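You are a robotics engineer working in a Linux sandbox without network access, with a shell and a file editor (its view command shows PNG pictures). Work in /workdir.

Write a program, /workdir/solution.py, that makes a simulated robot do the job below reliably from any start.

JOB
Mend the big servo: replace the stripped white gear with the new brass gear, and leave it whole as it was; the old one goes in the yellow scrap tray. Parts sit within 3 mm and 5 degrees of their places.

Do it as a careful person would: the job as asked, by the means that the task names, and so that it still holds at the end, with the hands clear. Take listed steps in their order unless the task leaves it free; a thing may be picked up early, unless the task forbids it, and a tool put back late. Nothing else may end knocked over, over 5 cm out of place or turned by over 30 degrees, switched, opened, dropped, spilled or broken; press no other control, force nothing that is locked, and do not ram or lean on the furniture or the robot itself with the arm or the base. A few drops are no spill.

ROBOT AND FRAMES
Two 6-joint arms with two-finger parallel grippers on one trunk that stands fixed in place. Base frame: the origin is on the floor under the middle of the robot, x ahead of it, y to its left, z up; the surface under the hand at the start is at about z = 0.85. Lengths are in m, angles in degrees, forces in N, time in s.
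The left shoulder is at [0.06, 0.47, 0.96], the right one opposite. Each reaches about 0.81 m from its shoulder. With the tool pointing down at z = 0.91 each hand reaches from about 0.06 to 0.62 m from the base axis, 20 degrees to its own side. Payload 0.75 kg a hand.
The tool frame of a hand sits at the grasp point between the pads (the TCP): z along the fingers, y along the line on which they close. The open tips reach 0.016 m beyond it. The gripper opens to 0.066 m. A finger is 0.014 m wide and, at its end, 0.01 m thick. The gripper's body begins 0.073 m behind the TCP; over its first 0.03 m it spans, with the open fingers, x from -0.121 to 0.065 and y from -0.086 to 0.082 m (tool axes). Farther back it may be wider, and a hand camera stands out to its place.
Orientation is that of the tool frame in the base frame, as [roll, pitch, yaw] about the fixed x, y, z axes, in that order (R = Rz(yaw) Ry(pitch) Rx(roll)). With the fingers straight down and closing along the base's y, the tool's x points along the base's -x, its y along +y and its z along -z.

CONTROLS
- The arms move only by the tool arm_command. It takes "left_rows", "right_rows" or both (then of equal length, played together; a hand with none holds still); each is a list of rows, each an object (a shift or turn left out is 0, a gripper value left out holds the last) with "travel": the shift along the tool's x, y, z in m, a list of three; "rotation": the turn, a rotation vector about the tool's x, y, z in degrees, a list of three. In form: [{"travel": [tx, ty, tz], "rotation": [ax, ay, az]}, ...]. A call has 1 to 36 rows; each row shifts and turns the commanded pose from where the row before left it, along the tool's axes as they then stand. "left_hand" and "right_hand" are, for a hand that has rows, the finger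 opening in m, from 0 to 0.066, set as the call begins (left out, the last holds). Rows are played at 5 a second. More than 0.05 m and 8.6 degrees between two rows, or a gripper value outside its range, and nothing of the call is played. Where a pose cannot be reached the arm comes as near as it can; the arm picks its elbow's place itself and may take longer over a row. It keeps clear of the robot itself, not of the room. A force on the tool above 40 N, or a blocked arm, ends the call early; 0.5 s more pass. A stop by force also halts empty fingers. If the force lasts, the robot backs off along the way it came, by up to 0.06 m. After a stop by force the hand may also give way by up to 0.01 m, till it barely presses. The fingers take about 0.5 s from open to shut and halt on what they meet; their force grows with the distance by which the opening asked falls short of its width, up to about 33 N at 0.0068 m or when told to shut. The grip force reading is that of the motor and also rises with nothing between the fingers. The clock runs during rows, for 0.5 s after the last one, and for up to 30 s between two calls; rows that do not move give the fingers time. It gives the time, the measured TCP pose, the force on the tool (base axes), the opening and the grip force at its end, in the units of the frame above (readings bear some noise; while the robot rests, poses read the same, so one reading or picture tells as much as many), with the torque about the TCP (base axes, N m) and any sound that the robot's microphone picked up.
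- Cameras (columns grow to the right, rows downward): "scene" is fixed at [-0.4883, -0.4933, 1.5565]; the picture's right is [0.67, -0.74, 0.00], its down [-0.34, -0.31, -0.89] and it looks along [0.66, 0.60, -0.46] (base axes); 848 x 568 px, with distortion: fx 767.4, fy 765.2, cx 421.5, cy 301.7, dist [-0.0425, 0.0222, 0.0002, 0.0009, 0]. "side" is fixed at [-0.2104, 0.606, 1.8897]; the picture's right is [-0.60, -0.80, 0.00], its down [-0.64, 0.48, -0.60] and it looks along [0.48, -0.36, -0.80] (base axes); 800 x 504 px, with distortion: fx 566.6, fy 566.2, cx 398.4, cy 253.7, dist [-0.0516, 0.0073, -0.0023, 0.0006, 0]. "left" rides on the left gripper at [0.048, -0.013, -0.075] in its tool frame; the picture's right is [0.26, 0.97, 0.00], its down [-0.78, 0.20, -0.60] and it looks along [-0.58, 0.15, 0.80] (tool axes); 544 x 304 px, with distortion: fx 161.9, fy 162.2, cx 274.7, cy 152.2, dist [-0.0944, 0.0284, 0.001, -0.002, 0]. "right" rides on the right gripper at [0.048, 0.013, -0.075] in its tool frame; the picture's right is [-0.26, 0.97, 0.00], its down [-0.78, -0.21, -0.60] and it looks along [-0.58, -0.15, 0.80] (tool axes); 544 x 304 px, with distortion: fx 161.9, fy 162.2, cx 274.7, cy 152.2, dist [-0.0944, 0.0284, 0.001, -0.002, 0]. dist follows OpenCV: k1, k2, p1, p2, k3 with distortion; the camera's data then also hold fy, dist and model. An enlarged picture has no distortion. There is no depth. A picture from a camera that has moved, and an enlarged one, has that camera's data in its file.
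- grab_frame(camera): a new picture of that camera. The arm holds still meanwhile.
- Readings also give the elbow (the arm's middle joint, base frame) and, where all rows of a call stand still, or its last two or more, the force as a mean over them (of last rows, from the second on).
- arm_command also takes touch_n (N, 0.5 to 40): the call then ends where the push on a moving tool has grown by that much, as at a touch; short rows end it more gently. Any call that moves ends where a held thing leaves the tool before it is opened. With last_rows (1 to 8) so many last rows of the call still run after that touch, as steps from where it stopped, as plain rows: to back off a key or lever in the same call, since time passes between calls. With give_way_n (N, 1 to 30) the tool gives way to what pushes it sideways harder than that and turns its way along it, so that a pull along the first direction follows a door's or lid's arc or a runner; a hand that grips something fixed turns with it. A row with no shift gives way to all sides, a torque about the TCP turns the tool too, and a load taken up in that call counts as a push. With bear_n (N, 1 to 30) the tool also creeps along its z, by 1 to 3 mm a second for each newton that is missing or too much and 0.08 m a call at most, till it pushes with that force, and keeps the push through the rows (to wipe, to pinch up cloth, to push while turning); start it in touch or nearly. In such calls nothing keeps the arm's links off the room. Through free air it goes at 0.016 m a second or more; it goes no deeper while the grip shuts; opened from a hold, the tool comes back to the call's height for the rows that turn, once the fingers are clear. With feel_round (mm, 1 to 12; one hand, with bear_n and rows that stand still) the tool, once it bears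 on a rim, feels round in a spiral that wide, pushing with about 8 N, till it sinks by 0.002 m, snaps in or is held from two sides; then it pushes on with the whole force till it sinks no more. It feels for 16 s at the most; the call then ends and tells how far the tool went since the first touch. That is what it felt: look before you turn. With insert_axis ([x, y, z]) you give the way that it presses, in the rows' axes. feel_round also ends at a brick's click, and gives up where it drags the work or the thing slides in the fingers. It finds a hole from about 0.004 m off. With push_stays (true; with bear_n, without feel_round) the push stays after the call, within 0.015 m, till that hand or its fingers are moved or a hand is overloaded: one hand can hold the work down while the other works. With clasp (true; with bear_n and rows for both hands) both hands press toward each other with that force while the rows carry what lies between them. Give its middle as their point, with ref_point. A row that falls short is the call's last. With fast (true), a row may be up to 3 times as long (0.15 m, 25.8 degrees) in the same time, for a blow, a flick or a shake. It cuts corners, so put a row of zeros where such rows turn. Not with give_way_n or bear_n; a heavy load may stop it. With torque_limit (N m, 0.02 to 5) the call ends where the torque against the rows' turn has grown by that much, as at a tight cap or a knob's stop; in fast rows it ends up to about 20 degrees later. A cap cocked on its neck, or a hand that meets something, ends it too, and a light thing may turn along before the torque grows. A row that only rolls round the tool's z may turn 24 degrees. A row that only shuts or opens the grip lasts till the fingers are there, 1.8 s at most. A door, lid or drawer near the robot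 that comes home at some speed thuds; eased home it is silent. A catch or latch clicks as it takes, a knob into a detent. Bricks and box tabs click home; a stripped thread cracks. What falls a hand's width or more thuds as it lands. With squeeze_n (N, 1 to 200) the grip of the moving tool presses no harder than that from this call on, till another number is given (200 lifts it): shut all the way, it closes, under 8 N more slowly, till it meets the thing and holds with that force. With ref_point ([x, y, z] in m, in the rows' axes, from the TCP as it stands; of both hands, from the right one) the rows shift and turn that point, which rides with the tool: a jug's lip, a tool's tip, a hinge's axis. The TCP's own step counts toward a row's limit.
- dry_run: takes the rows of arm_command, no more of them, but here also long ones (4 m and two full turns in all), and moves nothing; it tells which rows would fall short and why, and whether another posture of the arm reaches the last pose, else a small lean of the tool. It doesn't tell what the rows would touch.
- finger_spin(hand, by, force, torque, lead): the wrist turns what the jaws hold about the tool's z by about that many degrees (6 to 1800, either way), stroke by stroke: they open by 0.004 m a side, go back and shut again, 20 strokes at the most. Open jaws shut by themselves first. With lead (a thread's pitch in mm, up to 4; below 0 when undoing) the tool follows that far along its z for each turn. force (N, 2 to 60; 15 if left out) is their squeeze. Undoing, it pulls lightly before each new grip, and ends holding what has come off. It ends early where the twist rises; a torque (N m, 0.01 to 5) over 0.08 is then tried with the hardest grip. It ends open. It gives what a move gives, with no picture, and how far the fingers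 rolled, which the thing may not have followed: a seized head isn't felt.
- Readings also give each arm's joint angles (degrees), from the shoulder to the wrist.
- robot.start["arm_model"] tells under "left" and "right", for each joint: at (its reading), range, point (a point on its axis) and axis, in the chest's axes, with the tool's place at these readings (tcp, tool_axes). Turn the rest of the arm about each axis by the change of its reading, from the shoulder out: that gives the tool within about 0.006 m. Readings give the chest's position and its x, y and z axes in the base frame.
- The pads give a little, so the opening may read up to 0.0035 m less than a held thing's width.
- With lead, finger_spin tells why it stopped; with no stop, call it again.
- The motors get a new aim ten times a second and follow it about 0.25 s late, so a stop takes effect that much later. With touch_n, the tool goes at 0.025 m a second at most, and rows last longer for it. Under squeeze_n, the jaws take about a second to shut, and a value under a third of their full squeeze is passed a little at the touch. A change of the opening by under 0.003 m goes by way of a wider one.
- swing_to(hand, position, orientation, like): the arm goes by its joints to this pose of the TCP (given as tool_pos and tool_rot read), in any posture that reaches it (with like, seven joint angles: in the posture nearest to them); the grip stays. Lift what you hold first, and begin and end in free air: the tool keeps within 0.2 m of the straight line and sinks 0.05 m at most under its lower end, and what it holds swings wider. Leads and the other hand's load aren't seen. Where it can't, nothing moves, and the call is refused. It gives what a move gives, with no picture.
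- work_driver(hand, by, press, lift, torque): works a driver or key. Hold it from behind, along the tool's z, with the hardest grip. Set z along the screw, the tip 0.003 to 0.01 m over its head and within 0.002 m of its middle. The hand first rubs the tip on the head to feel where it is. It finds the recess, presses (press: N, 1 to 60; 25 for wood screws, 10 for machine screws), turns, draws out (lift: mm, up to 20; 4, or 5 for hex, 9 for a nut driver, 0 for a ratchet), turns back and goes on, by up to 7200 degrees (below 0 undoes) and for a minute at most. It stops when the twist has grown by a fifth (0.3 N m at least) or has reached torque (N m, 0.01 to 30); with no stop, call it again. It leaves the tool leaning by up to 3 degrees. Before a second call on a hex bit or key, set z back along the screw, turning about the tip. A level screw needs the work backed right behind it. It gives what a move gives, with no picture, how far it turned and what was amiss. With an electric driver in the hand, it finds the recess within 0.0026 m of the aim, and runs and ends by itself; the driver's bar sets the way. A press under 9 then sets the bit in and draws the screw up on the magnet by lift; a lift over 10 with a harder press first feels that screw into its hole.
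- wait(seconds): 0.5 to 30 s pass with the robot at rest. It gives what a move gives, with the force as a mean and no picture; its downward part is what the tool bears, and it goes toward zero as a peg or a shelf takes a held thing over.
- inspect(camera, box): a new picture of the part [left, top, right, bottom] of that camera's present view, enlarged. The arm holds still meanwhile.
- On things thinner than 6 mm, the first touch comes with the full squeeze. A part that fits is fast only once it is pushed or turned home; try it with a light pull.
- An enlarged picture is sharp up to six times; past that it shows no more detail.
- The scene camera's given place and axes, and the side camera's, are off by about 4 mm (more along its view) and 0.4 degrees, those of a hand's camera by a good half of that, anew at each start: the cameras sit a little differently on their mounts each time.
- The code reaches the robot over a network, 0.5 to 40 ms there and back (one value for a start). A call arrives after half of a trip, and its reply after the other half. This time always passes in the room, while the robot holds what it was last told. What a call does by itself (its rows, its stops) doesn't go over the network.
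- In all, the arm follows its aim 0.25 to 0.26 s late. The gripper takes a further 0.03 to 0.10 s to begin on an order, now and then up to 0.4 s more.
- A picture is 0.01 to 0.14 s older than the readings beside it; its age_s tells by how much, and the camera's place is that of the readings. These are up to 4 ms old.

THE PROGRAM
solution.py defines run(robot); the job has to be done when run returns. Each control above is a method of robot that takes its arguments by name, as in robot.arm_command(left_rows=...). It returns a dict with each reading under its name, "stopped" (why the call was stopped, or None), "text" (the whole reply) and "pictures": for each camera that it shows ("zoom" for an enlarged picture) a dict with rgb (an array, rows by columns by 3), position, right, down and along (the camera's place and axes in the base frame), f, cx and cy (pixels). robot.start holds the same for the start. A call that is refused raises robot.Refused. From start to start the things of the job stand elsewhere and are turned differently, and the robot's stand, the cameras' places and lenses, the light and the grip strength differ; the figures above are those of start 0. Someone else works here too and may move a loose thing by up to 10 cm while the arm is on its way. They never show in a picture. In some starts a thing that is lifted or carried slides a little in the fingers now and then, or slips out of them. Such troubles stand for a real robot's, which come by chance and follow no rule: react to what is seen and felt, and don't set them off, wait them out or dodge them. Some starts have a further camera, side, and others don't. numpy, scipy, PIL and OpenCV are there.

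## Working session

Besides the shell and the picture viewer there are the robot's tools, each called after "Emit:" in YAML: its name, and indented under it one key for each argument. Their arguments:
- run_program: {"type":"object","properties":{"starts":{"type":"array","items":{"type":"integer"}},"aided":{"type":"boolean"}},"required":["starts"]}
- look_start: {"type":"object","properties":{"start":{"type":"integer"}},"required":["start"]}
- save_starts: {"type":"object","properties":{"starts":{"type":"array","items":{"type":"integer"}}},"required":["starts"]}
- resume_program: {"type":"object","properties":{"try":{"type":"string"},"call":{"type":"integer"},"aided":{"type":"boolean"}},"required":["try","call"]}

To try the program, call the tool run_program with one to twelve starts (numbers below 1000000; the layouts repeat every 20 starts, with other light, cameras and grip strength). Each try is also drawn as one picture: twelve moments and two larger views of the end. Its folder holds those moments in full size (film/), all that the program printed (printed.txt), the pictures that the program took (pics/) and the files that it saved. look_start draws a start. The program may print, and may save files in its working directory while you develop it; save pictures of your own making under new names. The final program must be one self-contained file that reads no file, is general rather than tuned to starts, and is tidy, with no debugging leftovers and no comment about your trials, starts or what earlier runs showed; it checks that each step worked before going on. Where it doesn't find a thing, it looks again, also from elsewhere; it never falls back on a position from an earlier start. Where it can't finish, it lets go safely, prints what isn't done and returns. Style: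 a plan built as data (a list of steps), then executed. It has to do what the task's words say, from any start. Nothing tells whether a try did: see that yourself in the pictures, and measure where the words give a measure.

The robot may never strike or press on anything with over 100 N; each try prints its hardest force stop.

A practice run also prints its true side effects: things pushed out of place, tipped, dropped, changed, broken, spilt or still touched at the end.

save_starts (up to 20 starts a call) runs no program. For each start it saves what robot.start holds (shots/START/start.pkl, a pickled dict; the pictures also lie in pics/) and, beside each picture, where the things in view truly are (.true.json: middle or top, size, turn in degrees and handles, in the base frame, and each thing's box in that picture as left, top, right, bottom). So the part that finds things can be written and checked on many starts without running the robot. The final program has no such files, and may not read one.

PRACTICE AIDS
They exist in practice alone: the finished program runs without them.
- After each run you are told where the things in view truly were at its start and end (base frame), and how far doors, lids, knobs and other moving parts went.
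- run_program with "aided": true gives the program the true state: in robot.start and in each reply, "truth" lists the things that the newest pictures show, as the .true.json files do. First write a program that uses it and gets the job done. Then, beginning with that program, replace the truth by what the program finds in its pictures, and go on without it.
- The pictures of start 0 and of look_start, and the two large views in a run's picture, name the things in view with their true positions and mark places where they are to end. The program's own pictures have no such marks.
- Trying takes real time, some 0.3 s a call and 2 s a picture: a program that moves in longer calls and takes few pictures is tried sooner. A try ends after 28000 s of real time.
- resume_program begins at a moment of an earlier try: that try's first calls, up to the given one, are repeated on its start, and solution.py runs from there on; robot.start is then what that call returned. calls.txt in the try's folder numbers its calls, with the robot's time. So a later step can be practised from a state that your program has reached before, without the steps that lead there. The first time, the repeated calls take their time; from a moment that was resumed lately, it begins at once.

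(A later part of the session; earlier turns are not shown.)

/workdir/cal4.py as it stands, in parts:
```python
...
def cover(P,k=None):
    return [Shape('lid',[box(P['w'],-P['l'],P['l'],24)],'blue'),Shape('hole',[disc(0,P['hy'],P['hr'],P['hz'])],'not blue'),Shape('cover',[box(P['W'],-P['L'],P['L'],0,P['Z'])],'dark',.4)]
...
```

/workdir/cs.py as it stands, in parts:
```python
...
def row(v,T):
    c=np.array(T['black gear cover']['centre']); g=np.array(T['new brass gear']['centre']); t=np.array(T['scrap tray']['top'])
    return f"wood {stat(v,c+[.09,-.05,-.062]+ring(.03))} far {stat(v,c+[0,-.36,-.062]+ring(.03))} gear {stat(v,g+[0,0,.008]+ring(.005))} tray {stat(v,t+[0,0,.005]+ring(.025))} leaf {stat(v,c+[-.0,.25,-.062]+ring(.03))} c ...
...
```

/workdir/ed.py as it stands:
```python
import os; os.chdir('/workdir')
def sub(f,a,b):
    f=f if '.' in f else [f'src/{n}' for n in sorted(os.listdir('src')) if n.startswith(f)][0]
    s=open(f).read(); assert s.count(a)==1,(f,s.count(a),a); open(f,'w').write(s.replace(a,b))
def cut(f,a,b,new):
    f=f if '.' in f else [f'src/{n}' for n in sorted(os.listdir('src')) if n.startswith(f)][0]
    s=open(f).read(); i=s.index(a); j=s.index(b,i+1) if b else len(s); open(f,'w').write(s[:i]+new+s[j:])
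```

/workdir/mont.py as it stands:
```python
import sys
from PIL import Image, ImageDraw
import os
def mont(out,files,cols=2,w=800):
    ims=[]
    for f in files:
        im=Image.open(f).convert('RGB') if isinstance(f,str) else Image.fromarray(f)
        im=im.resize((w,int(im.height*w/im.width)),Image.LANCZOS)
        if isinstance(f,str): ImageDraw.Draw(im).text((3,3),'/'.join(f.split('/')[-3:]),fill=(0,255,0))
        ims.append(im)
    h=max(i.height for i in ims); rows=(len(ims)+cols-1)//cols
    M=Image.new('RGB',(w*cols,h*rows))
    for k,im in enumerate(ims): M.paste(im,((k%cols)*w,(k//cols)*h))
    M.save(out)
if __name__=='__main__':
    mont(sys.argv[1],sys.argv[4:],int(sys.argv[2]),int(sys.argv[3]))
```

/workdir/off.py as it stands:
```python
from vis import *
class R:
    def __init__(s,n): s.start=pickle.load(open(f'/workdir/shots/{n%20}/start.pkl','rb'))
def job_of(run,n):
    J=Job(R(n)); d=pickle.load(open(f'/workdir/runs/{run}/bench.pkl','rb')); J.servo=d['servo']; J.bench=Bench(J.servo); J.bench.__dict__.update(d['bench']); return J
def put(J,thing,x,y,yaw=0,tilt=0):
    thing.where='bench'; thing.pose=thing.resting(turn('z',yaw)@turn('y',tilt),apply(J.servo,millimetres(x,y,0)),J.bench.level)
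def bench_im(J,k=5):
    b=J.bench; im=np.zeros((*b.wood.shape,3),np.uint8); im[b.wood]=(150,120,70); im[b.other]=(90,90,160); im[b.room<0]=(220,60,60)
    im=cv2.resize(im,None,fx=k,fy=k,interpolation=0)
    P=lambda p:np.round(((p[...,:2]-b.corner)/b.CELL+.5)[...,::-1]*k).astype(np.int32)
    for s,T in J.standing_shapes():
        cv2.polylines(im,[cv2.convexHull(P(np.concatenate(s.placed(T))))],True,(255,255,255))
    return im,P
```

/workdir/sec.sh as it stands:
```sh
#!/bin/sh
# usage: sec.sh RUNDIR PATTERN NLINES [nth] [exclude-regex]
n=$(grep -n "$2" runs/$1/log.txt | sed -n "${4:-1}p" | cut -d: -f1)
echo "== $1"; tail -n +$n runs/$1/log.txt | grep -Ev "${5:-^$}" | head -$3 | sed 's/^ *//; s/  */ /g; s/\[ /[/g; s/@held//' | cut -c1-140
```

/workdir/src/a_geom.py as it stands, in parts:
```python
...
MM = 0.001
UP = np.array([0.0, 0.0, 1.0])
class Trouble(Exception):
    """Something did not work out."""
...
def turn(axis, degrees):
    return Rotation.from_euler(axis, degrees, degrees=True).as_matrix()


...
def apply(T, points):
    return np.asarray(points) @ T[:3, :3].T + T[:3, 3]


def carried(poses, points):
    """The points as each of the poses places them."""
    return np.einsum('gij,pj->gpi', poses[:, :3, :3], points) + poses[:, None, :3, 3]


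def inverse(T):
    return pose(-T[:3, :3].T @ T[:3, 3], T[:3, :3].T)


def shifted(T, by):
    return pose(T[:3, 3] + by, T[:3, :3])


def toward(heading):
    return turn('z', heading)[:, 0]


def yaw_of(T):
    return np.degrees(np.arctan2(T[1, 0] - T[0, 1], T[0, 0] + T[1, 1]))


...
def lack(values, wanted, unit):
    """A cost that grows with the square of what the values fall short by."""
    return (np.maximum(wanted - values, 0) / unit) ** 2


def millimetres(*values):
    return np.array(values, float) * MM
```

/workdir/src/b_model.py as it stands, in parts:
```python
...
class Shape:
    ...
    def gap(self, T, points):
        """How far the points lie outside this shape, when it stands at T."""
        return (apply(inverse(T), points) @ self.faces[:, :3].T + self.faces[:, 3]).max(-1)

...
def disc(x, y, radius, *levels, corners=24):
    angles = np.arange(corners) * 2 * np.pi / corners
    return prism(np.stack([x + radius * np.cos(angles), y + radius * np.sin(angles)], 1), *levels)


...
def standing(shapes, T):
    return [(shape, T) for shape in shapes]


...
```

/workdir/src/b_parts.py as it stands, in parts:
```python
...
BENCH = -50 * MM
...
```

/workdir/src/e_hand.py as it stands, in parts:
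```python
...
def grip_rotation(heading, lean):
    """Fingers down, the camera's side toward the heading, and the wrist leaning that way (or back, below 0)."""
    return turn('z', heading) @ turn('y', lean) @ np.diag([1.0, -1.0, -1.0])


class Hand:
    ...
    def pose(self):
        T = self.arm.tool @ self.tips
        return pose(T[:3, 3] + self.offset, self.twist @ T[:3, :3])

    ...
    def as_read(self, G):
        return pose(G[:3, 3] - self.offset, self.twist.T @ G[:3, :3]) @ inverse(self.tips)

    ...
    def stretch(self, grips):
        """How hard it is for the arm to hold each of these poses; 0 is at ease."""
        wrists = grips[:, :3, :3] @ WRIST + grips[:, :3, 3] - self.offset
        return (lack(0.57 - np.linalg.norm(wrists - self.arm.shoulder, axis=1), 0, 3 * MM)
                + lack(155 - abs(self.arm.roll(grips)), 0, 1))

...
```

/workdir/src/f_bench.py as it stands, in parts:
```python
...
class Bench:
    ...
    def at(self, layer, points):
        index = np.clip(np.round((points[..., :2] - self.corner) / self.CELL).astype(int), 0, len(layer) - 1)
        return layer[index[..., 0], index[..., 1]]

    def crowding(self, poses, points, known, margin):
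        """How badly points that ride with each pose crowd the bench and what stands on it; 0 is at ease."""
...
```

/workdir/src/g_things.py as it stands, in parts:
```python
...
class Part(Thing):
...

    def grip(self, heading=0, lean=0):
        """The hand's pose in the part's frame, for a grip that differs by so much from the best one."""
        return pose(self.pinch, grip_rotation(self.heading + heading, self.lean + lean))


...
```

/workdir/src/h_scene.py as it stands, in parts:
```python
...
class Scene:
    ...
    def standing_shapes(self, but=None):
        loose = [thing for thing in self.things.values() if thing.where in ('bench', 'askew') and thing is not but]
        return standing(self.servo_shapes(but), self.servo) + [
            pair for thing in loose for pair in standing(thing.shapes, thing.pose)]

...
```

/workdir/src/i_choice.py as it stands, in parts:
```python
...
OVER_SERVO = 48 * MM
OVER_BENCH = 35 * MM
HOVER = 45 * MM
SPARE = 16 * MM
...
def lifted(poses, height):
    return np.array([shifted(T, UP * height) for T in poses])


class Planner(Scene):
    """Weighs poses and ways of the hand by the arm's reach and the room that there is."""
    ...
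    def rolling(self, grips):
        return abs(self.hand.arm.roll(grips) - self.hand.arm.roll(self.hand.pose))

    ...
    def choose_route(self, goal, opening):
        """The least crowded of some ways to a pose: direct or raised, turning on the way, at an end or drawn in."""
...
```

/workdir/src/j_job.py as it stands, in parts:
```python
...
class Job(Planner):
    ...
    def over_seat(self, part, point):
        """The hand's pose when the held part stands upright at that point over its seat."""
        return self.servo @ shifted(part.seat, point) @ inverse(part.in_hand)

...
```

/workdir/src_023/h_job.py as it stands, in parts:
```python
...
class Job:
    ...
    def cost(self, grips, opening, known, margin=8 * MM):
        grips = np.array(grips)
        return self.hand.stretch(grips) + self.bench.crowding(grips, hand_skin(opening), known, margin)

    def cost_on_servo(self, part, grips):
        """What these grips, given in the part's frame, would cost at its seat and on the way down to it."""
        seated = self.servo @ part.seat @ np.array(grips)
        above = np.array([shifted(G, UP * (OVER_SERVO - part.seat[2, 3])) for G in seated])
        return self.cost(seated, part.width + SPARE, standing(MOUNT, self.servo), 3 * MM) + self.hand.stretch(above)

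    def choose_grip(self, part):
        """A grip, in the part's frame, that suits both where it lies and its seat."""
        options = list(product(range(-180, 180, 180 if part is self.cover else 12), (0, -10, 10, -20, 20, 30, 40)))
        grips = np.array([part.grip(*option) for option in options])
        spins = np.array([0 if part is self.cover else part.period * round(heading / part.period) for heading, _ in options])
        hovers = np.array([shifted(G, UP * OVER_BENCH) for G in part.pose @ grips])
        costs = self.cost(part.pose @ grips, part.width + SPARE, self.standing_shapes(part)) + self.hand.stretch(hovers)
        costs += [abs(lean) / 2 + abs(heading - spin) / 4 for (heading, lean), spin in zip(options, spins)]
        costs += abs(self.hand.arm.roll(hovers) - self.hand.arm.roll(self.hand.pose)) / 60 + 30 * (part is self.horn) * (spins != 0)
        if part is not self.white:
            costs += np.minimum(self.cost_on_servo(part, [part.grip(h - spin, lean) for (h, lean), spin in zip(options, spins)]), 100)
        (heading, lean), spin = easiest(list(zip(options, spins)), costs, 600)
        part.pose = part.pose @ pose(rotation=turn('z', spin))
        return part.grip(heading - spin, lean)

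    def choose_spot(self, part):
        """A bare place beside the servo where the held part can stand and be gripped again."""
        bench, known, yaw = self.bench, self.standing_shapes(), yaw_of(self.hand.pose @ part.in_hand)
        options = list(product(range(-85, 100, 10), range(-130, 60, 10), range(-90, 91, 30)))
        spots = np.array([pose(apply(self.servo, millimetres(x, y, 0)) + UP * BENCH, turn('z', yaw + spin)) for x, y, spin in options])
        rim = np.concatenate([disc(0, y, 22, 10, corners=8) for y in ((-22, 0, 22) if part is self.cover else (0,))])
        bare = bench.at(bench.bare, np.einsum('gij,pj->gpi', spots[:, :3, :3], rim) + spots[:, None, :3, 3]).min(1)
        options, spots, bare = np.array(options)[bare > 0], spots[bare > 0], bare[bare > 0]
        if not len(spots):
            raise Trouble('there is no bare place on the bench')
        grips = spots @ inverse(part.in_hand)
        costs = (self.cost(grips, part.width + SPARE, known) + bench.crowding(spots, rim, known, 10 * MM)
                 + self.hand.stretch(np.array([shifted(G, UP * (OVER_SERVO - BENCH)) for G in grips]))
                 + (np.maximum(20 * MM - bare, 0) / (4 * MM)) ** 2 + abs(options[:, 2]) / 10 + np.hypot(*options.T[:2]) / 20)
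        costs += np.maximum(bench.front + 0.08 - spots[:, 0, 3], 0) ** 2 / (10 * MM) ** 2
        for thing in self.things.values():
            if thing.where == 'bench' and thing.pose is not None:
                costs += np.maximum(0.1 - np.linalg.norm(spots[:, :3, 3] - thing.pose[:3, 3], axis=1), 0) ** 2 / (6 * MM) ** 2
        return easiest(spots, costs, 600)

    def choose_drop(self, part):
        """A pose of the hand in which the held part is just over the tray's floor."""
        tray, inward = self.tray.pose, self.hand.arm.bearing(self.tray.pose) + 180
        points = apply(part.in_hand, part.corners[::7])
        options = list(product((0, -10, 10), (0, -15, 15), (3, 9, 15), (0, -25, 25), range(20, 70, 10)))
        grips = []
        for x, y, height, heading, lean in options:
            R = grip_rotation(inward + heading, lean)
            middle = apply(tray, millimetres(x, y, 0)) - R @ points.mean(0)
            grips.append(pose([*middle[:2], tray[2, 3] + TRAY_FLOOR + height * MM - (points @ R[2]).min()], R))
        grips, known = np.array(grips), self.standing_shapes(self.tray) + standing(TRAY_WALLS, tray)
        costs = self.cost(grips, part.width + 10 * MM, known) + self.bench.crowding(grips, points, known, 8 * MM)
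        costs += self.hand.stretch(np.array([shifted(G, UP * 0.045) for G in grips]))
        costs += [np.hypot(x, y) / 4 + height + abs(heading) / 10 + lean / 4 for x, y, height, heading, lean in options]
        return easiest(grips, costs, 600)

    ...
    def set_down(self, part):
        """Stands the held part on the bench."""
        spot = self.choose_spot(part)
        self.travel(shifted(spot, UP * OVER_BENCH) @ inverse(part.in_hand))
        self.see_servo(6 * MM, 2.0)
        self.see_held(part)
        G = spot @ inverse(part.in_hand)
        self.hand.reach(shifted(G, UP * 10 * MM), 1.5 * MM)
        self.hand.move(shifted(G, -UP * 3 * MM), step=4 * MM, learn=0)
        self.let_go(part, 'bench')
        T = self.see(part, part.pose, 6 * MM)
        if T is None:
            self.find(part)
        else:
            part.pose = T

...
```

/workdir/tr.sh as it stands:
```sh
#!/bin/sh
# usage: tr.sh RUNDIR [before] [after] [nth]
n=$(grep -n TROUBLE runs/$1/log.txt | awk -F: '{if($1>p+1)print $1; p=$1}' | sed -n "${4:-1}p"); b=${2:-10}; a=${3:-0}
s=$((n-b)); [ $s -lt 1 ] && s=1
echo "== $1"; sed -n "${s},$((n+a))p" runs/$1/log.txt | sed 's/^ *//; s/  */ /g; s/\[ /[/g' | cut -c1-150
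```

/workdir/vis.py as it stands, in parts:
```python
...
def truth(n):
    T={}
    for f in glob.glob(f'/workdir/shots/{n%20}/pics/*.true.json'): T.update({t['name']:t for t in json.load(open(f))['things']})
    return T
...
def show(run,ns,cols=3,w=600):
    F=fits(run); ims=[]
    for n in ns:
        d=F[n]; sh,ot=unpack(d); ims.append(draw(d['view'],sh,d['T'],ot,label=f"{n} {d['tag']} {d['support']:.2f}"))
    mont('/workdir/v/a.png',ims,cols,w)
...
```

```bash
cd /workdir && for d in runs/025_* runs/026_*; do echo -n "$(basename $d) "; grep -A2 '> choose_spot' $d/log.txt | grep -E 'easiest|^ *=' | sed 's/^ *//; s/  */ /g; s/\[ /[/g; s/easiest/c/; s/#[0-9/]*//' | tr '\n' ' '; grep -m1 -A0 'TRUE new brass' $d/log.txt | sed 's/.*gear//; s/  */ /g; s/yaw.*//' ; done; ./sec.sh 026_start115 'choose_spot cover' 30 1 '~ miss'
```

```text
025_start22 c 22  = [95.0 50.0 -50.0] [0.0 0.0 -60.1] c 41  = [-85.0 -10.0 -50.0] [0.0 0.0 -0.1]  [-59.0 110.0 -40.0] 
025_start33 c 32  = [-85.0 0.0 -50.0] [0.0 0.0 0.1] c 69  = [-85.0 -80.0 -50.0] [0.0 0.0 0.2]  [ -24.0 -130.0 -42.0] 
025_start43 c 37  = [-75.0 -50.0 -50.0] [0.0 0.0 -60.3] c 214  = [85.0 10.0 -50.0] [0.0 0.0 0.1]  [ -33.0 -137.0 -42.0] 
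025_start54 c 7  = [-15.0 -110.0 -50.0] [0.0 0.0 -0.2] c 27  = [95.0 20.0 -50.0] [0.0 0.0 30.1]  [-88.0 134.0 -42.0] 
026_start100 c 6  = [25.0 -110.0 -50.0] [0.0 0.0 -0.1] c 24  = [-65.0 -130.0 -50.0] [0.0 0.0 -0.0]  [-72.0 42.0 -42.0] 
026_start101 c 14  = [-55.0 -130.0 -50.0] [0.0 0.0 -29.9] c 39  = [95.0 10.0 -50.0] [0.0 0.0 0.3]  [ 36.0 -102.0 -42.0] 
026_start104 c 7  = [-5.0 -110.0 -50.0] [0.0 0.0 -0.1] c 21  = [95.0 20.0 -50.0] [0.0 0.0 0.2]  [ 96.0 -113.0 -42.0] 
026_start105 c 6  = [15.0 -110.0 -50.0] [0.0 0.0 0.2] c 30  = [-65.0 -130.0 -50.0] [0.0 0.0 0.1]  [-64.0 59.0 -42.0] 
026_start107 c 12  = [-55.0 -100.0 -50.0] [0.0 0.0 -0.2] c 34  = [-85.0 -10.0 -50.0] [0.0 0.0 -0.2]  [ 83.0 65.0 -42.0] 
026_start108 c 29  = [85.0 40.0 -50.0] [0.0 0.0 -60.0] c 52  = [-85.0 10.0 -50.0] [0.0 0.0 -0.1]  [-77.0 -73.0 -42.0] 
026_start109 c 37  = [-85.0 -20.0 -50.0] [0.0 0.0 0.2] c 168  = [-85.0 -90.0 -50.0] [0.0 0.0 0.6]  [ -36.0 -118.0 -42.0] 
026_start110 c 7  = [-15.0 -110.0 -50.0] [0.0 0.0 -0.2] c 42  = [-85.0 -10.0 -50.0] [0.0 0.0 0.3]  [ 73.0 -154.0 -42.0] 
026_start111 c 6  = [25.0 -110.0 -50.0] [0.0 0.0 -0.1] c 23  = [-55.0 -130.0 -50.0] [0.0 0.0 -30.1]  [ 88.0 70.0 -42.0] 
026_start112 c 6  = [25.0 -110.0 -50.0] [0.0 0.0 -0.3] c 23  = [-65.0 -130.0 -50.0] [0.0 0.0 0.1]  [ 82.0 29.0 -42.0] 
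026_start115 c 21  = [-65.0 -100.0 -50.0] [0.0 0.0 0.2] c 119  = [95.0 50.0 -50.0] [0.0 0.0 -29.9]  [-51.0 5.0 -42.0] 
026_start116 c 23  = [65.0 -110.0 -50.0] [0.0 0.0 -30.1] c 36  = [-85.0 0.0 -50.0] [0.0 0.0 -0.0]  [ -13.0 -137.0 -42.0] 
== 026_start115
> choose_spot cover t=92
easiest 119 #447/450
= [95.0 50.0 -50.0] [0.0 0.0 -29.9]
> travel [89.2 39.9 -3.9] h-120 l10 t=92
easiest 1107 #10/20
TRUE stripped white gear [0.0 1.0 8.0] yaw -90.0 tilt 0
TRUE big servo leaflet [39.0 376.0 83.0] yaw -85.0 tilt 0
TRUE circuit board [255.0 450.0 -44.0] yaw -103.0 tilt 0
#62 servo 0.91 n280 e0.44 d [-1.4 -0.3 -2.2] [0.3 -0.8 0.2] 
#63 cover 0.99 n425 e0.27 d [0.1 -0.2 0.0] [0.1 -0.2 -0.1] at [97.0 48.1 -7.7] [-0.9 -0.4 -30.2]
 cover w37.2 grip [-0.7 0.0 0.8] [-0.4 0.0 -0.0] off [97.0 48.1 -7.7] [-0.9 -0.4 -30.2] F [-23.4, 15.3, -4.5]
> let_go cover bench t=104
TRUE black gear cover [93.0 50.0 -38.0] yaw -120.0 tilt 0
#64 cover 1.00 n450 e0.21 d [-0.1 -0.1 -0.1] [-0.3 0.2 0.1] at [94.6 50.3 -49.6] [-0.4 0.1 -30.0]
> shift white gear tray t=109
> take white gear t=109
> travel [0.0 1.1 52.3] h90 l-20 0.0408 t=109
easiest 451 #0/20
#65 servo 0.96 n301 e0.33 d [-1.9 -2.4 0.4] [-0.4 0.7 -0.3] 
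#66 servo 0.97 n300 e0.35 d [-0.5 0.4 0.3] [0.1 0.1 0.1] 
#67 servo 0.94 n270 e0.30 d [0.0 0.2 0.0] [-0.0 -0.1 -0.1] 
#68 white 0.66 n175 e0.34 d [-0.3 0.0 0.6] [-0.6 0.0 0.0] at [-0.3 1.1 0.9] [-0.6 0.0 0.0]
#69 white 0.44 n107 e0.48 d [-0.3 -2.2 -1.0] [-2.7 -2.9 0.3] at [-0.2 -1.1 -0.7] [-2.6 -2.9 4.3]
#70 white 0.47 n110 e0.57 d [0.3 -2.7 -1.4] [-1.8 3.6 -1.3] at [0.1 -1.6 -1.1] [-1.7 3.7 -5.3]
 white gear w24.9 grip [-0.7 -0.2 -0.1] [0.1 0.5 0.2] off [-0.3 0.0 0.6] [-0.6 0.0 0.0] F [2.5, -1.7, 7.5]
> lift white gear t=123
#71 white 0.59 n192 e0.40 d [0.0 -0.2 -0.1] [-0.3 -0.1 0.1] at [0.5 6.0 48.2] [-1.0 -0.2 -0.1]
#72 white 0.40 n121 e0.52 d [0.0 -2.5 -1.7] [-2.0 -2.8 0.1] at [0.7 3.7 46.6] [-2.6 -3.0 3.9]
#73 white 0.40 n116 e0.60 d [0.5 -0.9 -0.6] [0.2 3.3 -1.7] at [1.0 5.2 47.7] [-0.4 3.1 -5.9]
 white gear w24.9 grip [-0.6 -0.2 -0.3] [0.1 0.8 0.2] off [0.5 4.9 47.9] [-1.0 -0.2 -0.1] F [-1.4, 0.9, -8.7]
```

```bash
cd /workdir && python3 - <<'E'
from vis import *
show('026_start110',[59,86],2,700)
E
```

```text
(no output)
```

View /workdir/v/a.png

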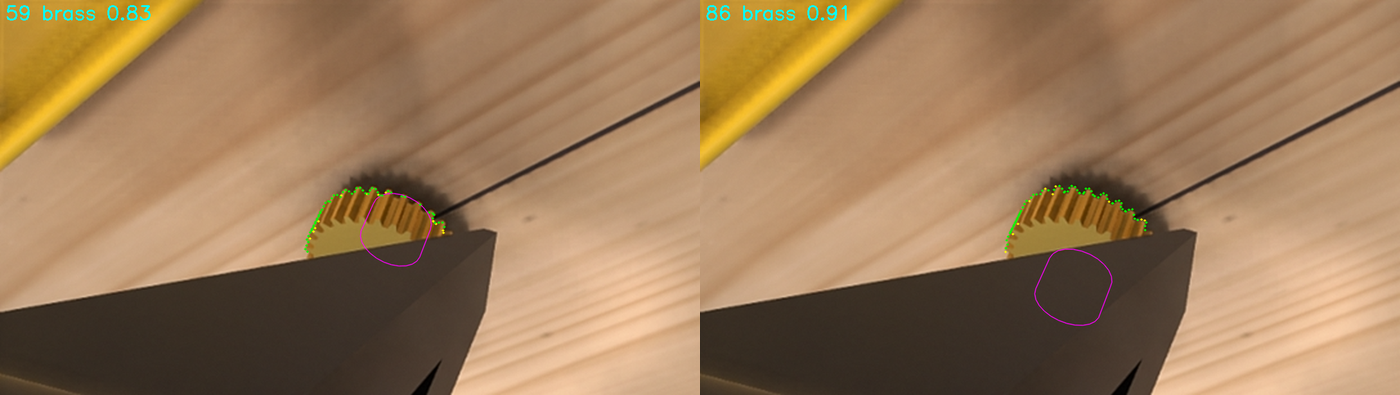

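```bash
cd /workdir && python3 - <<'E'
from off import *
import re
for d in sorted(glob.glob('runs/025_*')+glob.glob('runs/026_*')):
    n=int(d.split('start')[1]); J=job_of(d[5:],n)
    L=open(d+'/log.txt').read().split('\n')
    rc=[int(L[i+1].split()[1]) for i,l in enumerate(L) if '> travel' in l and 'easiest' in L[i+1]]
    b=J.bench
    ly=[y for y in range(60,300,5) if b.at(b.room,apply(J.servo,millimetres(30,y,0)))<0][:1]
    print(n,n%20,J.servo[:2,3].round(3),'front',round((b.front-J.servo[0,3])*1000),'leaf',ly,'routes',rc)
E
```

```text
22 2 [ 0.36  0.08] front -110 leaf [175] routes [6, 7, 4, 16, 30, 35, 29, 34, 9, 34, 19, 33, 70, 39, 62, 16]
33 13 [ 0.46  0.08] front -115 leaf [185] routes [7, 6, 5, 116, 10, 11, 34, 73, 23, 5, 22, 49, 26, 9, 11, 30]
43 3 [ 0.40  0.08] front -110 leaf [160] routes [8, 7, 4, 80, 29, 52, 556, 297, 23, 5, 29, 646, 753, 36, 27, 31]
54 14 [ 0.41  0.13] front -110 leaf [185] routes [6, 7, 4, 16, 10, 8, 73, 131, 18, 31, 17, 54, 141, 100, 8, 9, 16]
100 0 [ 0.36  0.19] front -110 leaf [165] routes [6, 7, 4, 16, 9, 15, 27, 34, 15, 14, 16, 35, 15, 9, 9, 16]
101 1 [ 0.30  0.08] front -115 leaf [175] routes [8, 7, 4, 16, 12, 8, 131, 113, 16, 7, 12, 131, 146, 10, 11, 16]
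104 4 [ 0.35  0.23] front -115 leaf [185] routes [6, 7, 4, 16, 9, 8, 65, 71, 15, 9, 15, 61, 63, 8, 9, 16]
105 5 [ 0.47  0.24] front -110 leaf [170] routes [9, 7, 4, 16, 10, 10, 17, 34, 17, 18, 23, 35, 93, 9, 9, 16]
107 7 [ 0.40  0.08] front -115 leaf [165] routes [6, 7, 4, 16, 10, 15, 79, 33, 31, 25, 28, 31, 9, 11, 16, 16]
108 8 [ 0.36  0.08] front -110 leaf [170] routes [6, 7, 4, 16, 26, 26, 101, 36, 33, 11, 10, 35, 9, 34, 35, 16]
109 9 [ 0.45  0.08] front -115 leaf [160] routes [9, 6, 5, 148, 12, 44, 166, 110, 25, 9, 168, 180, 208, 10, 24, 14, 83]
110 10 [ 0.36  0.14] front -110 leaf [165] routes [6, 7, 4, 2, 5, 16, 10, 14, 81, 34, 16, 6, 14]
111 11 [ 0.41  0.17] front -110 leaf [180] routes [7, 6, 4, 16, 9, 8, 13, 29, 31, 18, 23, 30, 40, 9, 9, 16]
112 12 [ 0.35  0.13] front -110 leaf [155] routes [7, 7, 4, 24, 9, 33, 58, 34, 20, 33, 25, 37, 32, 14, 64, 16]
115 15 [ 0.41  0.08] front -110 leaf [155] routes [6, 7, 4, 63, 18, 43, 1107, 451, 14, 17, 4, 18, 215, 65, 5]
116 16 [ 0.31  0.17] front -115 leaf [175] routes [7, 7, 5, 16, 41, 16, 42, 31, 14, 5, 11, 31, 95, 22, 23, 16]
```

```bash
cd /workdir && ./tr.sh 026_start109 40 3 | grep -v '#' | tail -32
```

```text
~ miss [0.6 -0.0 -1.8] dz-2 sag [0.1 -0.8 0.5 -0.3 -0.7 -0.1] w [1.0 -1.0 1.0 -1.0 -1.0 -0.1] F [17.2, -16.5, 4.9]
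~ miss [0.5 -0.0 -1.8] dz2 sag [0.2 -0.9 0.5 -0.4 -0.6 0.1] w [1.0 -1.0 1.0 -1.0 -0.5 0.0] F [12.0, -12.7, 0.6]
~ miss [-0.0 0.8 -3.5] dz2 sag [0.2 -1.0 0.2 -0.3 -0.4 0.2] w [1.0 -1.0 1.0 -1.0 -0.2 0.6] F [17.4, -16.3, 1.2]
~ miss [0.4 -0.6 3.6] dz4 sag [0.1 -1.0 0.7 -0.2 -0.8 -0.0] w [1.0 -1.0 -1.0 1.0 1.0 0.8] F [1.6, -2.1, -4.1]
~ miss [-0.2 -0.0 -4.3] dz-4 sag [0.1 -1.0 0.3 -0.2 -0.3 0.0] w [-1.0 -1.0 1.0 1.0 -1.0 -1.0] F [11.3, -11.7, -1.7]
~ miss [0.1 -0.5 3.3] dz4 sag [0.1 -1.0 0.6 -0.2 -0.6 0.1] w [-1.0 -1.0 -1.0 1.0 1.0 -1.0] F [-3.8, 3.7, -9.2]
~ miss [-0.0 -0.6 0.3] dz-3 sag [0.1 -1.0 0.7 -0.2 -0.6 0.1] w [-1.0 -1.0 1.0 1.0 -1.0 -0.7] F [14.7, -15.8, 3.5]
~ miss [-0.1 -0.6 0.4] dz-0 sag [0.0 -1.0 0.7 -0.3 -0.6 0.0] w [-1.0 -1.0 1.0 1.0 -0.8 -0.7] F [12.8, -14.4, 2.3]
@held horn w30.3 grip [0.4 -0.3 0.7] [1.8 0.0 -12.0] off [-0.1 -0.8 10.7] [-0.1 0.0 0.0] F [12.8, -14.4, 2.3]
~ miss [-0.2 0.8 -2.9] dz-0 sag [0.1 -1.0 0.4 -0.3 -0.3 0.1] w [-1.0 -1.0 1.0 -0.1 -0.8 -0.7] F [17.1, -18.5, 4.0]
~ miss [1.2 0.9 2.4] dz3 sag [0.1 -1.0 0.5 -0.2 -0.5 0.2] w [1.0 -1.0 -1.0 -0.6 1.0 -0.6] F [-3.1, 4.2, -9.1]
~ miss [-0.3 -1.5 2.0] dz-2 sag [0.1 -1.0 0.7 -0.2 -0.5 0.1] w [1.0 -0.2 1.0 1.0 -1.0 -0.6] F [1.8, -2.3, 0.1]
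~ miss [-0.2 -0.2 1.3] dz-2 sag [0.1 -0.9 0.8 -0.4 -0.6 0.2] w [-1.0 -0.2 1.0 1.0 -1.0 -0.7] F [9.9, -11.1, 3.9]
~ miss [0.5 0.6 1.6] dz-2 sag [0.2 -0.9 0.9 -0.4 -0.7 0.3] w [1.0 -0.2 1.0 -1.0 -1.0 0.2] F [5.7, -4.4, 2.8]
@held horn w30.3 grip [0.4 -0.3 0.7] [1.8 0.1 -12.0] off [0.5 0.6 11.8] [-0.0 -0.0 -0.0] F [5.7, -4.4, 2.8]
~ miss [0.3 0.9 -1.0] dz-2 sag [0.2 -0.9 0.8 -0.4 -0.6 0.3] w [1.0 0.0 1.0 -1.0 -1.0 0.2] F [9.6, -9.1, 4.1]
@held horn w30.3 grip [0.4 -0.3 0.7] [1.8 0.1 -12.0] off [0.2 0.8 8.5] [0.1 -0.0 -0.0] F [9.6, -9.1, 4.1]
~ miss [-0.3 -0.5 -1.3] dz-2 sag [0.2 -0.8 0.5 -0.4 -0.4 0.3] w [1.0 0.3 1.0 -0.4 -1.0 0.2] F [9.0, -7.2, 4.2]
@held horn w30.3 grip [0.4 -0.3 0.7] [1.8 0.1 -12.0] off [-0.1 -0.5 5.0] [-0.1 -0.1 -0.0] F [9.0, -7.2, 4.2]
~ miss [-0.2 -0.0 -2.2] dz-2 sag [0.1 -0.8 0.3 -0.3 -0.1 0.2] w [-0.7 0.9 1.0 -0.4 -1.0 0.2] F [10.4, -9.7, 7.1]
@held horn w30.3 grip [0.4 -0.3 0.7] [1.8 0.1 -12.0] off [-0.4 0.1 0.9] [-0.0 -0.0 0.3] F [10.4, -9.7, 7.1]
> press_home horn t=353
~ miss [0.3 -0.2 2.0] dz-3 sag [0.1 -0.8 0.3 -0.3 -0.1 0.2] w [-0.7 0.9 1.0 -0.4 -1.0 0.2] F [12.8, -12.9, 11.9]
~ miss [0.3 -0.2 4.5] dz-4 sag [0.1 -0.8 0.3 -0.3 -0.1 0.2] w [-0.7 1.0 1.0 0.1 -1.0 0.2] F [12.0, -11.9, 12.8]
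~ miss [0.2 -0.1 6.9] dz-7 sag [0.1 -0.8 0.3 -0.3 -0.1 0.2] w [-0.7 1.0 1.0 0.2 -1.0 0.2] F [-7.1, 8.2, 3.7]
~ miss [0.2 -0.1 9.4] dz-9 sag [0.1 -0.8 0.3 -0.3 -0.1 0.2] w [-0.7 1.0 1.0 0.2 -1.0 0.2] F [1.8, -2.6, 9.6]
~ miss [0.3 -0.2 11.8] dz-12 sag [0.1 -0.8 0.3 -0.3 -0.1 0.2] w [-0.7 1.0 1.0 0.2 -1.0 0.2] F [9.3, -9.0, 17.2]
~ miss [0.4 -0.2 14.3] dz-14 sag [0.1 -0.8 0.3 -0.3 -0.1 0.2] w [-0.4 1.0 1.0 0.2 -1.0 0.2] F [8.6, -7.7, 18.7]
TROUBLE the horn did not go down onto its seat
TROUBLE the horn did not go down onto its seat
> lift horn t=359
HEARD heard: pop
```

```bash
cd /workdir && cp -r src src_026
python3 - <<'E'
from ed import *
cut('i_','    def choose_grip','    def choose_drop','''    def choose_grip(self, part):
        """A grip, in the part's frame, that suits both where it lies and its seat."""
        options = list(product(range(-180, 180, 180 if part is self.cover else 6), range(-40, 61, 10)))
        headings, leans = np.array(options).T
        spins = part.period * np.round(headings / part.period)
        grips = part.pose @ np.array([part.grip(*option) for option in options])
        costs = (self.cost(grips, part.width + SPARE, self.standing_shapes(part))
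                 + self.hand.stretch(lifted(grips, HOVER)) + self.rolling(grips) / 40 + (grips[:, 2, 1] / 0.04) ** 2
                 + abs(leans) / 2 + abs(headings - spins) / 2 + 30 * (part is self.horn) * (spins != 0))
        if part is not self.white:
            costs += np.minimum(self.cost_on_servo(part, list(map(part.grip, headings - spins, leans))), 100)
        heading, lean, spin = easiest(list(zip(headings, leans, spins)), costs, 600)
        part.pose = part.pose @ pose(rotation=turn('z', spin))
        return part.grip(heading - spin, lean)

    def choose_spot(self, part, grip):
        """A bare place beside the servo where the part, so gripped, can be stood and later be gripped at its best."""
        bench, known, opening = self.bench, self.standing_shapes(), part.width + SPARE
        neighbours = [thing.pose for thing in self.things.values() if thing.where == 'bench']
        if part is self.horn and self.cover.where == 'servo':
            neighbours.append(self.choose_spot(self.cover, self.cover.grip()))
            known += standing(self.cover.shapes, neighbours[-1])
        spots = np.array([self.servo @ pose(millimetres(x, y, 0) + UP * BENCH, turn('z', spin))
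                          for x, y, spin in product(range(-85, 90, 10), range(-130, 110, 10), range(0, 360, 30))])
        rim = np.concatenate([disc(0, y, 22, 10, corners=8) for y in ((-22, 0, 22) if part is self.cover else (0,))])
        spots = spots[(bench.at(bench.bare, carried(spots, rim)).min(1) > 0) & (self.hand.stretch(spots @ grip) < 50)]
        if not len(spots):
            raise Trouble('there is no bare place on the bench')
        grips, places = spots @ grip, spots[:, :3, 3]
        costs = (self.cost(grips, opening, known) + self.hand.stretch(lifted(grips, OVER_SERVO - BENCH))
                 + self.cost(spots @ part.grip(), opening, known) / 2 + bench.crowding(spots, rim, known, 15 * MM)
                 + self.rolling(grips) / 8 + np.linalg.norm(places - self.servo[:3, 3], axis=1) / 0.02
                 + lack(bench.at(bench.bare, carried(spots, rim)).min(1), 15 * MM, 4 * MM)
                 + lack(places[:, 0] - bench.front, 50 * MM, 8 * MM) + lack(bench.at(bench.room, places), 0.13, 0.01))
        for T in neighbours:
            costs += lack(np.linalg.norm(places - T[:3, 3], axis=1), 90 * MM, 6 * MM)
        return easiest(spots, costs, 800)

''')
sub('j_','spot = self.choose_spot(part)','spot = self.choose_spot(part, inverse(part.in_hand))')
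E
cat > mc.py <<'E'
from off import *
import time,re
_e=easiest; LAST=[0]
def easiest(o,c,limit=np.inf):
    LAST[0]=float(np.min(c)); return _e(o,c,limit)
import off; 
for m in (Planner.choose_grip,): m.__globals__['easiest']=easiest
RUNS={}
for d in sorted(glob.glob('/workdir/runs/0[2-9]*/bench.pkl')):
    r=d.split('/')[-2]
    if int(r[:3])>=25: RUNS[int(r.split('start')[1])%20]=r
def at(J,G,opening): J.hand.arm.tool=J.hand.as_read(G); J.hand.arm.opening=opening
def setup(n):
    J=job_of(RUNS[n],n); T=truth(n); o=np.array(T['black gear cover']['centre'])
    for th,name in ((J.brass,'new brass gear'),(J.tray,[k for k in T if 'tray' in k][0])):
        c=(np.array(T[name]['centre'])-o)*1000; put(J,th,c[0],c[1],0)
    return J
def xy(J,T): p=(inverse(J.servo)@T); return f"({p[0,3]*1000:.0f},{p[1,3]*1000:.0f},{yaw_of(p):.0f})"
def place(J):
    out=[]
    for p in (J.horn,J.cover):
        p.where='hand'; p.in_hand=inverse(p.grip()); at(J,J.over_seat(p,p.way[0]),p.width)
        t=time.time(); s=J.choose_spot(p,p.grip()); c=LAST[0]; t=time.time()-t
        J.choose_route(shifted(s,UP*OVER_BENCH)@p.grip(),p.width)
        out.append(f"{p.name} {xy(J,s)} c{c:.0f} r{LAST[0]:.0f}"); p.where,p.pose='bench',s
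    return ' '.join(out)+f' t{t:.1f}'
def moves(J,p,rng,N):
    home=p.pose; res=[]
    while len(res)<N:
        T=shifted(home,rng.uniform(.03,.1)*toward(rng.uniform(0,360)))
        pts=apply(T,p.corners[::max(len(p.corners)//40,1)]); b=J.bench
        if b.at(b.room,pts).min()<.015 or pts[:,0].min()<b.front+.005: continue
        if min(s.gap(U,pts+UP*.002*0).min() for s,U in J.standing_shapes(p) if s.solid)<.012: continue
        p.pose=T
        try: g=J.choose_grip(p); G=p.pose@g; res.append((LAST[0],xy(J,T),J.hand.stretch(G[None])[0]))
        except Trouble: res.append((LAST[0],xy(J,T),-1))
    p.pose=home; return res
if __name__=='__main__':
    rng=np.random.default_rng(0); N=int(sys.argv[1])
    for n in sorted(RUNS):
        J=setup(n); print(n,'brass',xy(J,J.brass.pose),place(J),flush=True)
        if N:
            J.white.where='tray'
            for p in (J.brass,J.cover,J.horn):
                r=moves(J,p,rng,N); c=np.array([x[0] for x in r]); print('    ',p.name,f'med {np.median(c):.0f} >100:{(c>100).sum()}',[f'{x[0]:.0f}{x[1]}s{x[2]:.0f}' for x in r if x[0]>220][:4]); p.where='servo'
E
python3 mc.py 0
```

```text
Traceback (most recent call last):
  File "/workdir/mc.py", line 41, in <module>
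    J=setup(n); print(n,'brass',xy(J,J.brass.pose),place(J),flush=True)
  File "/workdir/mc.py", line 16, in setup
    c=(np.array(T[name]['centre'])-o)*1000; put(J,th,c[0],c[1],0)
                ~~~~~~~^^^^^^^^^^
KeyError: 'centre'
```

```bash
cd /workdir && python3 - <<'E'
from vis import *
T=truth(0)
for k,v in T.items(): print(k,{a:b for a,b in v.items() if a not in('name','box')})
E
```

```text
new brass gear {'centre': [0.283, 0.222, 0.858], 'size': [0.027, 0.026, 0.016], 'yaw': -12.0, 'tilt': 0, 'foot_top_z': [0.85, 0.866]}
black gear cover {'centre': [0.355, 0.18, 0.912], 'size': [0.076, 0.038, 0.024], 'yaw': -90.0, 'tilt': 0, 'foot_top_z': [0.9, 0.924]}
red servo horn {'centre': [0.355, 0.161, 0.934], 'size': [0.032, 0.032, 0.016], 'yaw': -90.0, 'tilt': 0, 'foot_top_z': [0.926, 0.942]}
scrap tray {'top': [0.345, -0.05, 0.854], 'size': [0.094, 0.074], 'yaw': -90.0}
big servo leaflet {'centre': [0.376, 0.554, 0.983], 'size': [0.42, 0.193, 0.265], 'yaw': -93.0, 'tilt': 0, 'foot_top_z': [0.85, 1.115]}
wire cutters handle {'centre': [0.602, 0.184, 0.856], 'moves': 'turns', 'axis': [0.0, 0.0, 1.0], 'pivot': [0.645, 0.148, 0.85], 'now': -0.0, 'shut_open': [0.0, 22.0]}
wire cutters {'centre': [0.603, 0.152, 0.855], 'size': [0.119, 0.039, 0.011], 'yaw': -21.0, 'tilt': 0, 'foot_top_z': [0.85, 0.861]}
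aa battery {'centre': [0.42, -0.24, 0.857], 'size': [0.05, 0.014, 0.015], 'yaw': -77.0, 'tilt': 0, 'foot_top_z': [0.85, 0.864]}
camera tripod {'centre': [0.755, 0.162, 1.115], 'size': [0.341, 0.389, 0.531], 'yaw': -39.0, 'tilt': 0, 'foot_top_z': [0.85, 1.381]}
yellow scrap tray {'centre': [0.345, -0.05, 0.862], 'size': [0.1, 0.08, 0.025], 'yaw': -90.0, 'tilt': 0, 'foot_top_z': [0.85, 0.875]}
```

```bash
cd /workdir && sed -i "s/\[k for k in T if 'tray' in k\]\[0\]/'yellow scrap tray'/" mc.py && python3 mc.py 0
```

```text
0 brass (-72,42,0) horn (-55,-100,0) c8 r9 cover (45,-130,0) c9 r31 t1.6
1 brass (36,-102,0) horn (-85,-30,-60) c18 r15 cover (-55,-120,-30) c11 r14 t1.5
2 brass (-59,111,0) horn (85,40,-60) c22 r23 cover (-85,-10,0) c17 r29 t1.0
3 brass (-33,-137,0) horn (-75,20,-90) c34 r85 cover (-85,-70,0) c20 r102 t0.7Traceback (most recent call last):
  File "/workdir/mc.py", line 41, in <module>
    J=setup(n); print(n,'brass',xy(J,J.brass.pose),place(J),flush=True)
  File "/workdir/mc.py", line 16, in setup
    c=(np.array(T[name]['centre'])-o)*1000; put(J,th,c[0],c[1],0)
                ~^^^^^^
KeyError: 'yellow scrap tray'
```

```bash
cd /workdir && python3 - <<'E'
from ed import *
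sub('mc.py',"c=(np.array(T[name]['centre'])-o)*1000;","c=(np.array(T[name]['centre'])-o)*1000 if name in T else (-10,-230);")
E
time python3 mc.py 25
```

```text
0 brass (-72,42,0) horn (-55,-100,0) c8 r9 cover (45,-130,0) c9 r31 t1.3
     brass gear med 0 >100:0 []
     cover med 29 >100:5 ['390(62,-229,0)s0']
     horn med 0 >100:0 []
1 brass (36,-102,0) horn (-85,-30,-60) c18 r15 cover (-55,-120,-30) c11 r14 t1.5
     brass gear med 4 >100:0 []
     cover med 24 >100:10 ['277(-68,-164,-30)s0', '817(-61,-177,-30)s-1', '235(-64,-154,-30)s0', '804(-63,-170,-30)s-1']
     horn med 1 >100:0 []
2 brass (-59,111,0) horn (85,40,-60) c22 r23 cover (-85,-10,0) c17 r29 t1.0
     brass gear med 19 >100:2 []
     cover med 15 >100:7 ['252(-75,-94,0)s0', '283(-74,-92,0)s0']
     horn med 44 >100:2 []
3 brass (-33,-137,0) horn (-75,20,-90) c34 r85 cover (-85,-70,0) c20 r102 t0.7
     brass gear med 4 >100:3 []
     cover med 39 >100:6 []
     horn med 8 >100:0 []
4 brass (96,-113,-0) horn (-85,0,0) c12 r9 cover (-55,-130,-30) c9 r14 t2.4
     brass gear med 2 >100:0 []
     cover med 83 >100:12 ['583(-65,-186,-30)s0', '545(-66,-188,-30)s0', '225(-71,-181,-30)s0', '579(-65,-182,-30)s0']
     horn med 6 >100:0 []
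5 brass (-64,59,0) horn (35,-110,0) c8 r9 cover (-55,-130,-30) c9 r20 t1.5
     brass gear med 1 >100:0 []
     cover med 514 >100:20 ['280(-66,-163,-30)s0', '514(-64,-167,-30)s0', '528(-64,-167,-30)s0', '519(-66,-168,-30)s0']
     horn med 21 >100:0 []
7 brass (83,65,0) horn (-85,-10,0) c14 r12 cover (-75,-100,0) c11 r27 t0.8
     brass gear med 45 >100:7 []
     cover med 42 >100:3 []
     horn med 16 >100:0 []
8 brass (-77,-73,0) horn (-5,-100,0) c16 r11 cover (-85,0,0) c25 r81 t1.1
     brass gear med 2 >100:0 []
     cover med 5 >100:0 []
     horn med 14 >100:3 []
9 brass (-36,-118,0) horn (-85,70,180) c49 r49 cover (-85,-20,0) c14 r112 t0.7
     brass gear med 8 >100:0 []
     cover med 23 >100:1 []
     horn med 19 >100:1 []
10 brass (73,-154,0) horn (15,-100,0) c13 r9 cover (-65,-130,0) c11 r30 t1.3
     brass gear med 43 >100:6 ['277(58,-229,0)s5']
     cover med 5 >100:2 []
     horn med 6 >100:0 []
11 brass (88,70,-0) horn (25,-110,0) c7 r9 cover (-65,-120,0) c10 r12 t1.5
     brass gear med 11 >100:0 []
     cover med 12 >100:8 ['277(-82,-195,0)s0', '240(0,-118,0)s0', '271(-13,-112,0)s0', '304(-81,-197,0)s0']
     horn med 19 >100:0 []
12 brass (82,29,-0) horn (25,-110,0) c7 r9 cover (-65,-120,0) c10 r53 t1.4
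     brass gear med 23 >100:0 []
     cover med 5 >100:5 ['317(5,-113,0)s0', '317(3,-116,0)s0', '317(-12,-112,0)s0', '232(-84,-180,0)s0']
     horn med 30 >100:0 []
13 brass (-24,-130,0) horn (-85,-80,0) c18 r10 cover (-85,10,0) c14 r18 t0.7
     brass gear med 8 >100:1 []
     cover med 109 >100:14 []
     horn med 23 >100:0 []
14 brass (-88,134,0) horn (-85,0,0) c15 r9 cover (-65,-120,0) c10 r12 t1.0
     brass gear med 22 >100:1 []
     cover med 3 >100:2 ['232(-83,-216,0)s0']
     horn med 4 >100:0 []
15 brass (-51,5,0) horn (85,40,90) c53 r101 cover (-85,-90,0) c19 r103 t0.8
     brass gear med 1 >100:0 []
     cover med 98 >100:11 []
     horn med 85 >100:12 ['235(123,-39,90)s0']
16 brass (-13,-137,-0) horn (-75,-90,-30) c14 r10 cover (-85,0,0) c14 r56 t1.7
Still running in the background as job /tmp/bash_jobs.1000/fad4ed7e0dbc (pid 5966).
```

```bash
cd /workdir && kill -- -$(cat /tmp/bash_jobs.1000/fad4ed7e0dbc/pid) 2>/dev/null; python3 - <<'E'
from ed import *
cut('i_','    def choose_grip','    def choose_spot','''    def choose_grip(self, part):
        """A grip, in the part's frame, that suits both where it lies and its seat."""
        if part is self.cover:
            options = list(product((-180, 0), range(-40, 61, 10), (0, -14, 24, 38)))
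        else:
            options = list(product(range(-180, 180, 12), range(-40, 61, 10), (0,)))
        headings, leans, shifts = np.array(options).T
        spins = part.period * np.round(headings / part.period)
        grips = part.pose @ np.array([part.grip(*option) for option in options])
        costs = (self.cost(grips, part.width + SPARE, self.standing_shapes(part))
                 + self.hand.stretch(lifted(grips, HOVER)) + self.rolling(grips) / 40 + (grips[:, 2, 1] / 0.04) ** 2
                 + abs(leans) / 2 + abs(headings - spins) / 2 + 30 * (part is self.horn) * (spins != 0)
                 + 100 * (shifts != 0))
        if part is not self.white:
            costs += np.minimum(self.cost_on_servo(part, list(map(part.grip, headings - spins, leans))), 100)
        heading, lean, along, spin = easiest(list(zip(headings, leans, shifts, spins)), costs, 600)
        part.pose = part.pose @ pose(rotation=turn('z', spin))
        return part.grip(heading - spin, lean, along)

''')
sub('g_','''    def grip(self, heading=0, lean=0):
        """The hand's pose in the part's frame, for a grip that differs by so much from the best one."""
        return pose(self.pinch, grip_rotation(self.heading + heading, self.lean + lean))''','''    def grip(self, heading=0, lean=0, along=0):
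        """The hand's pose in the part's frame, for a grip that differs by so much from the best one."""
        return pose(self.pinch + millimetres(0, along, 0), grip_rotation(self.heading + heading, self.lean + lean))''')
sub('mc.py',"for p in (J.brass,J.cover,J.horn):","J.brass.where='servo'\n            for p in (J.cover,):")
E
time timeout 500 python3 mc.py 25 | cut -c1-170
```

```text
0 brass (-72,42,0) horn (-55,-100,0) c8 r9 cover (45,-130,0) c9 r31 t1.5
     cover med 84 >100:10 ['224(144,-142,0)s15']
1 brass (36,-102,0) horn (-85,-30,-60) c18 r15 cover (-55,-120,-30) c11 r14 t1.6
     cover med 63 >100:12 ['318(-73,-186,-30)s3']
2 brass (-59,111,0) horn (85,40,-60) c22 r23 cover (-85,-10,0) c17 r29 t1.1
     cover med 25 >100:10 []
3 brass (-33,-137,0) horn (-75,20,-90) c34 r85 cover (-85,-70,0) c20 r102 t0.8
     cover med 41 >100:9 []
4 brass (96,-113,-0) horn (-85,0,0) c12 r9 cover (-55,-130,-30) c9 r14 t1.6
     cover med 0 >100:8 ['251(-66,-183,-30)s0']
5 brass (-64,59,0) horn (35,-110,0) c8 r9 cover (-55,-130,-30) c9 r20 t1.0
     cover med 102 >100:19 ['344(-65,-190,-30)s6', '495(-61,-190,-30)s0']
7 brass (83,65,0) horn (-85,-10,0) c14 r12 cover (-75,-100,0) c11 r27 t0.9
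     cover med 82 >100:3 []
8 brass (-77,-73,0) horn (-5,-100,0) c16 r11 cover (-85,0,0) c25 r81 t0.9
     cover med 6 >100:0 []
9 brass (-36,-118,0) horn (-85,70,180) c49 r49 cover (-85,-20,0) c14 r112 t0.6
     cover med 19 >100:1 []
10 brass (73,-154,0) horn (15,-100,0) c13 r9 cover (-65,-130,0) c11 r30 t1.5
     cover med 10 >100:7 ['265(-83,-215,0)s13', '245(-83,-210,0)s10', '246(-83,-208,0)s9', '325(-81,-216,0)s3']
11 brass (88,70,-0) horn (25,-110,0) c7 r9 cover (-65,-120,0) c10 r12 t1.4
     cover med 2 >100:2 []
12 brass (82,29,-0) horn (25,-110,0) c7 r9 cover (-65,-120,0) c10 r53 t1.5
     cover med 5 >100:8 ['273(-81,-202,0)s8']
13 brass (-24,-130,0) horn (-85,-80,0) c18 r10 cover (-85,10,0) c14 r18 t0.7
     cover med 110 >100:19 []
14 brass (-88,134,0) horn (-85,0,0) c15 r9 cover (-65,-120,0) c10 r12 t1.2
     cover med 0 >100:1 []
15 brass (-51,5,0) horn (85,40,90) c53 r101 cover (-85,-90,0) c19 r103 t0.9
     cover med 59 >100:7 []
16 brass (-13,-137,-0) horn (-75,-90,-30) c14 r10 cover (-85,0,0) c14 r56 t1.8
     cover med 14 >100:0 []
real	2m13.509s
user	2m5.529s
sys	0m5.935s
```

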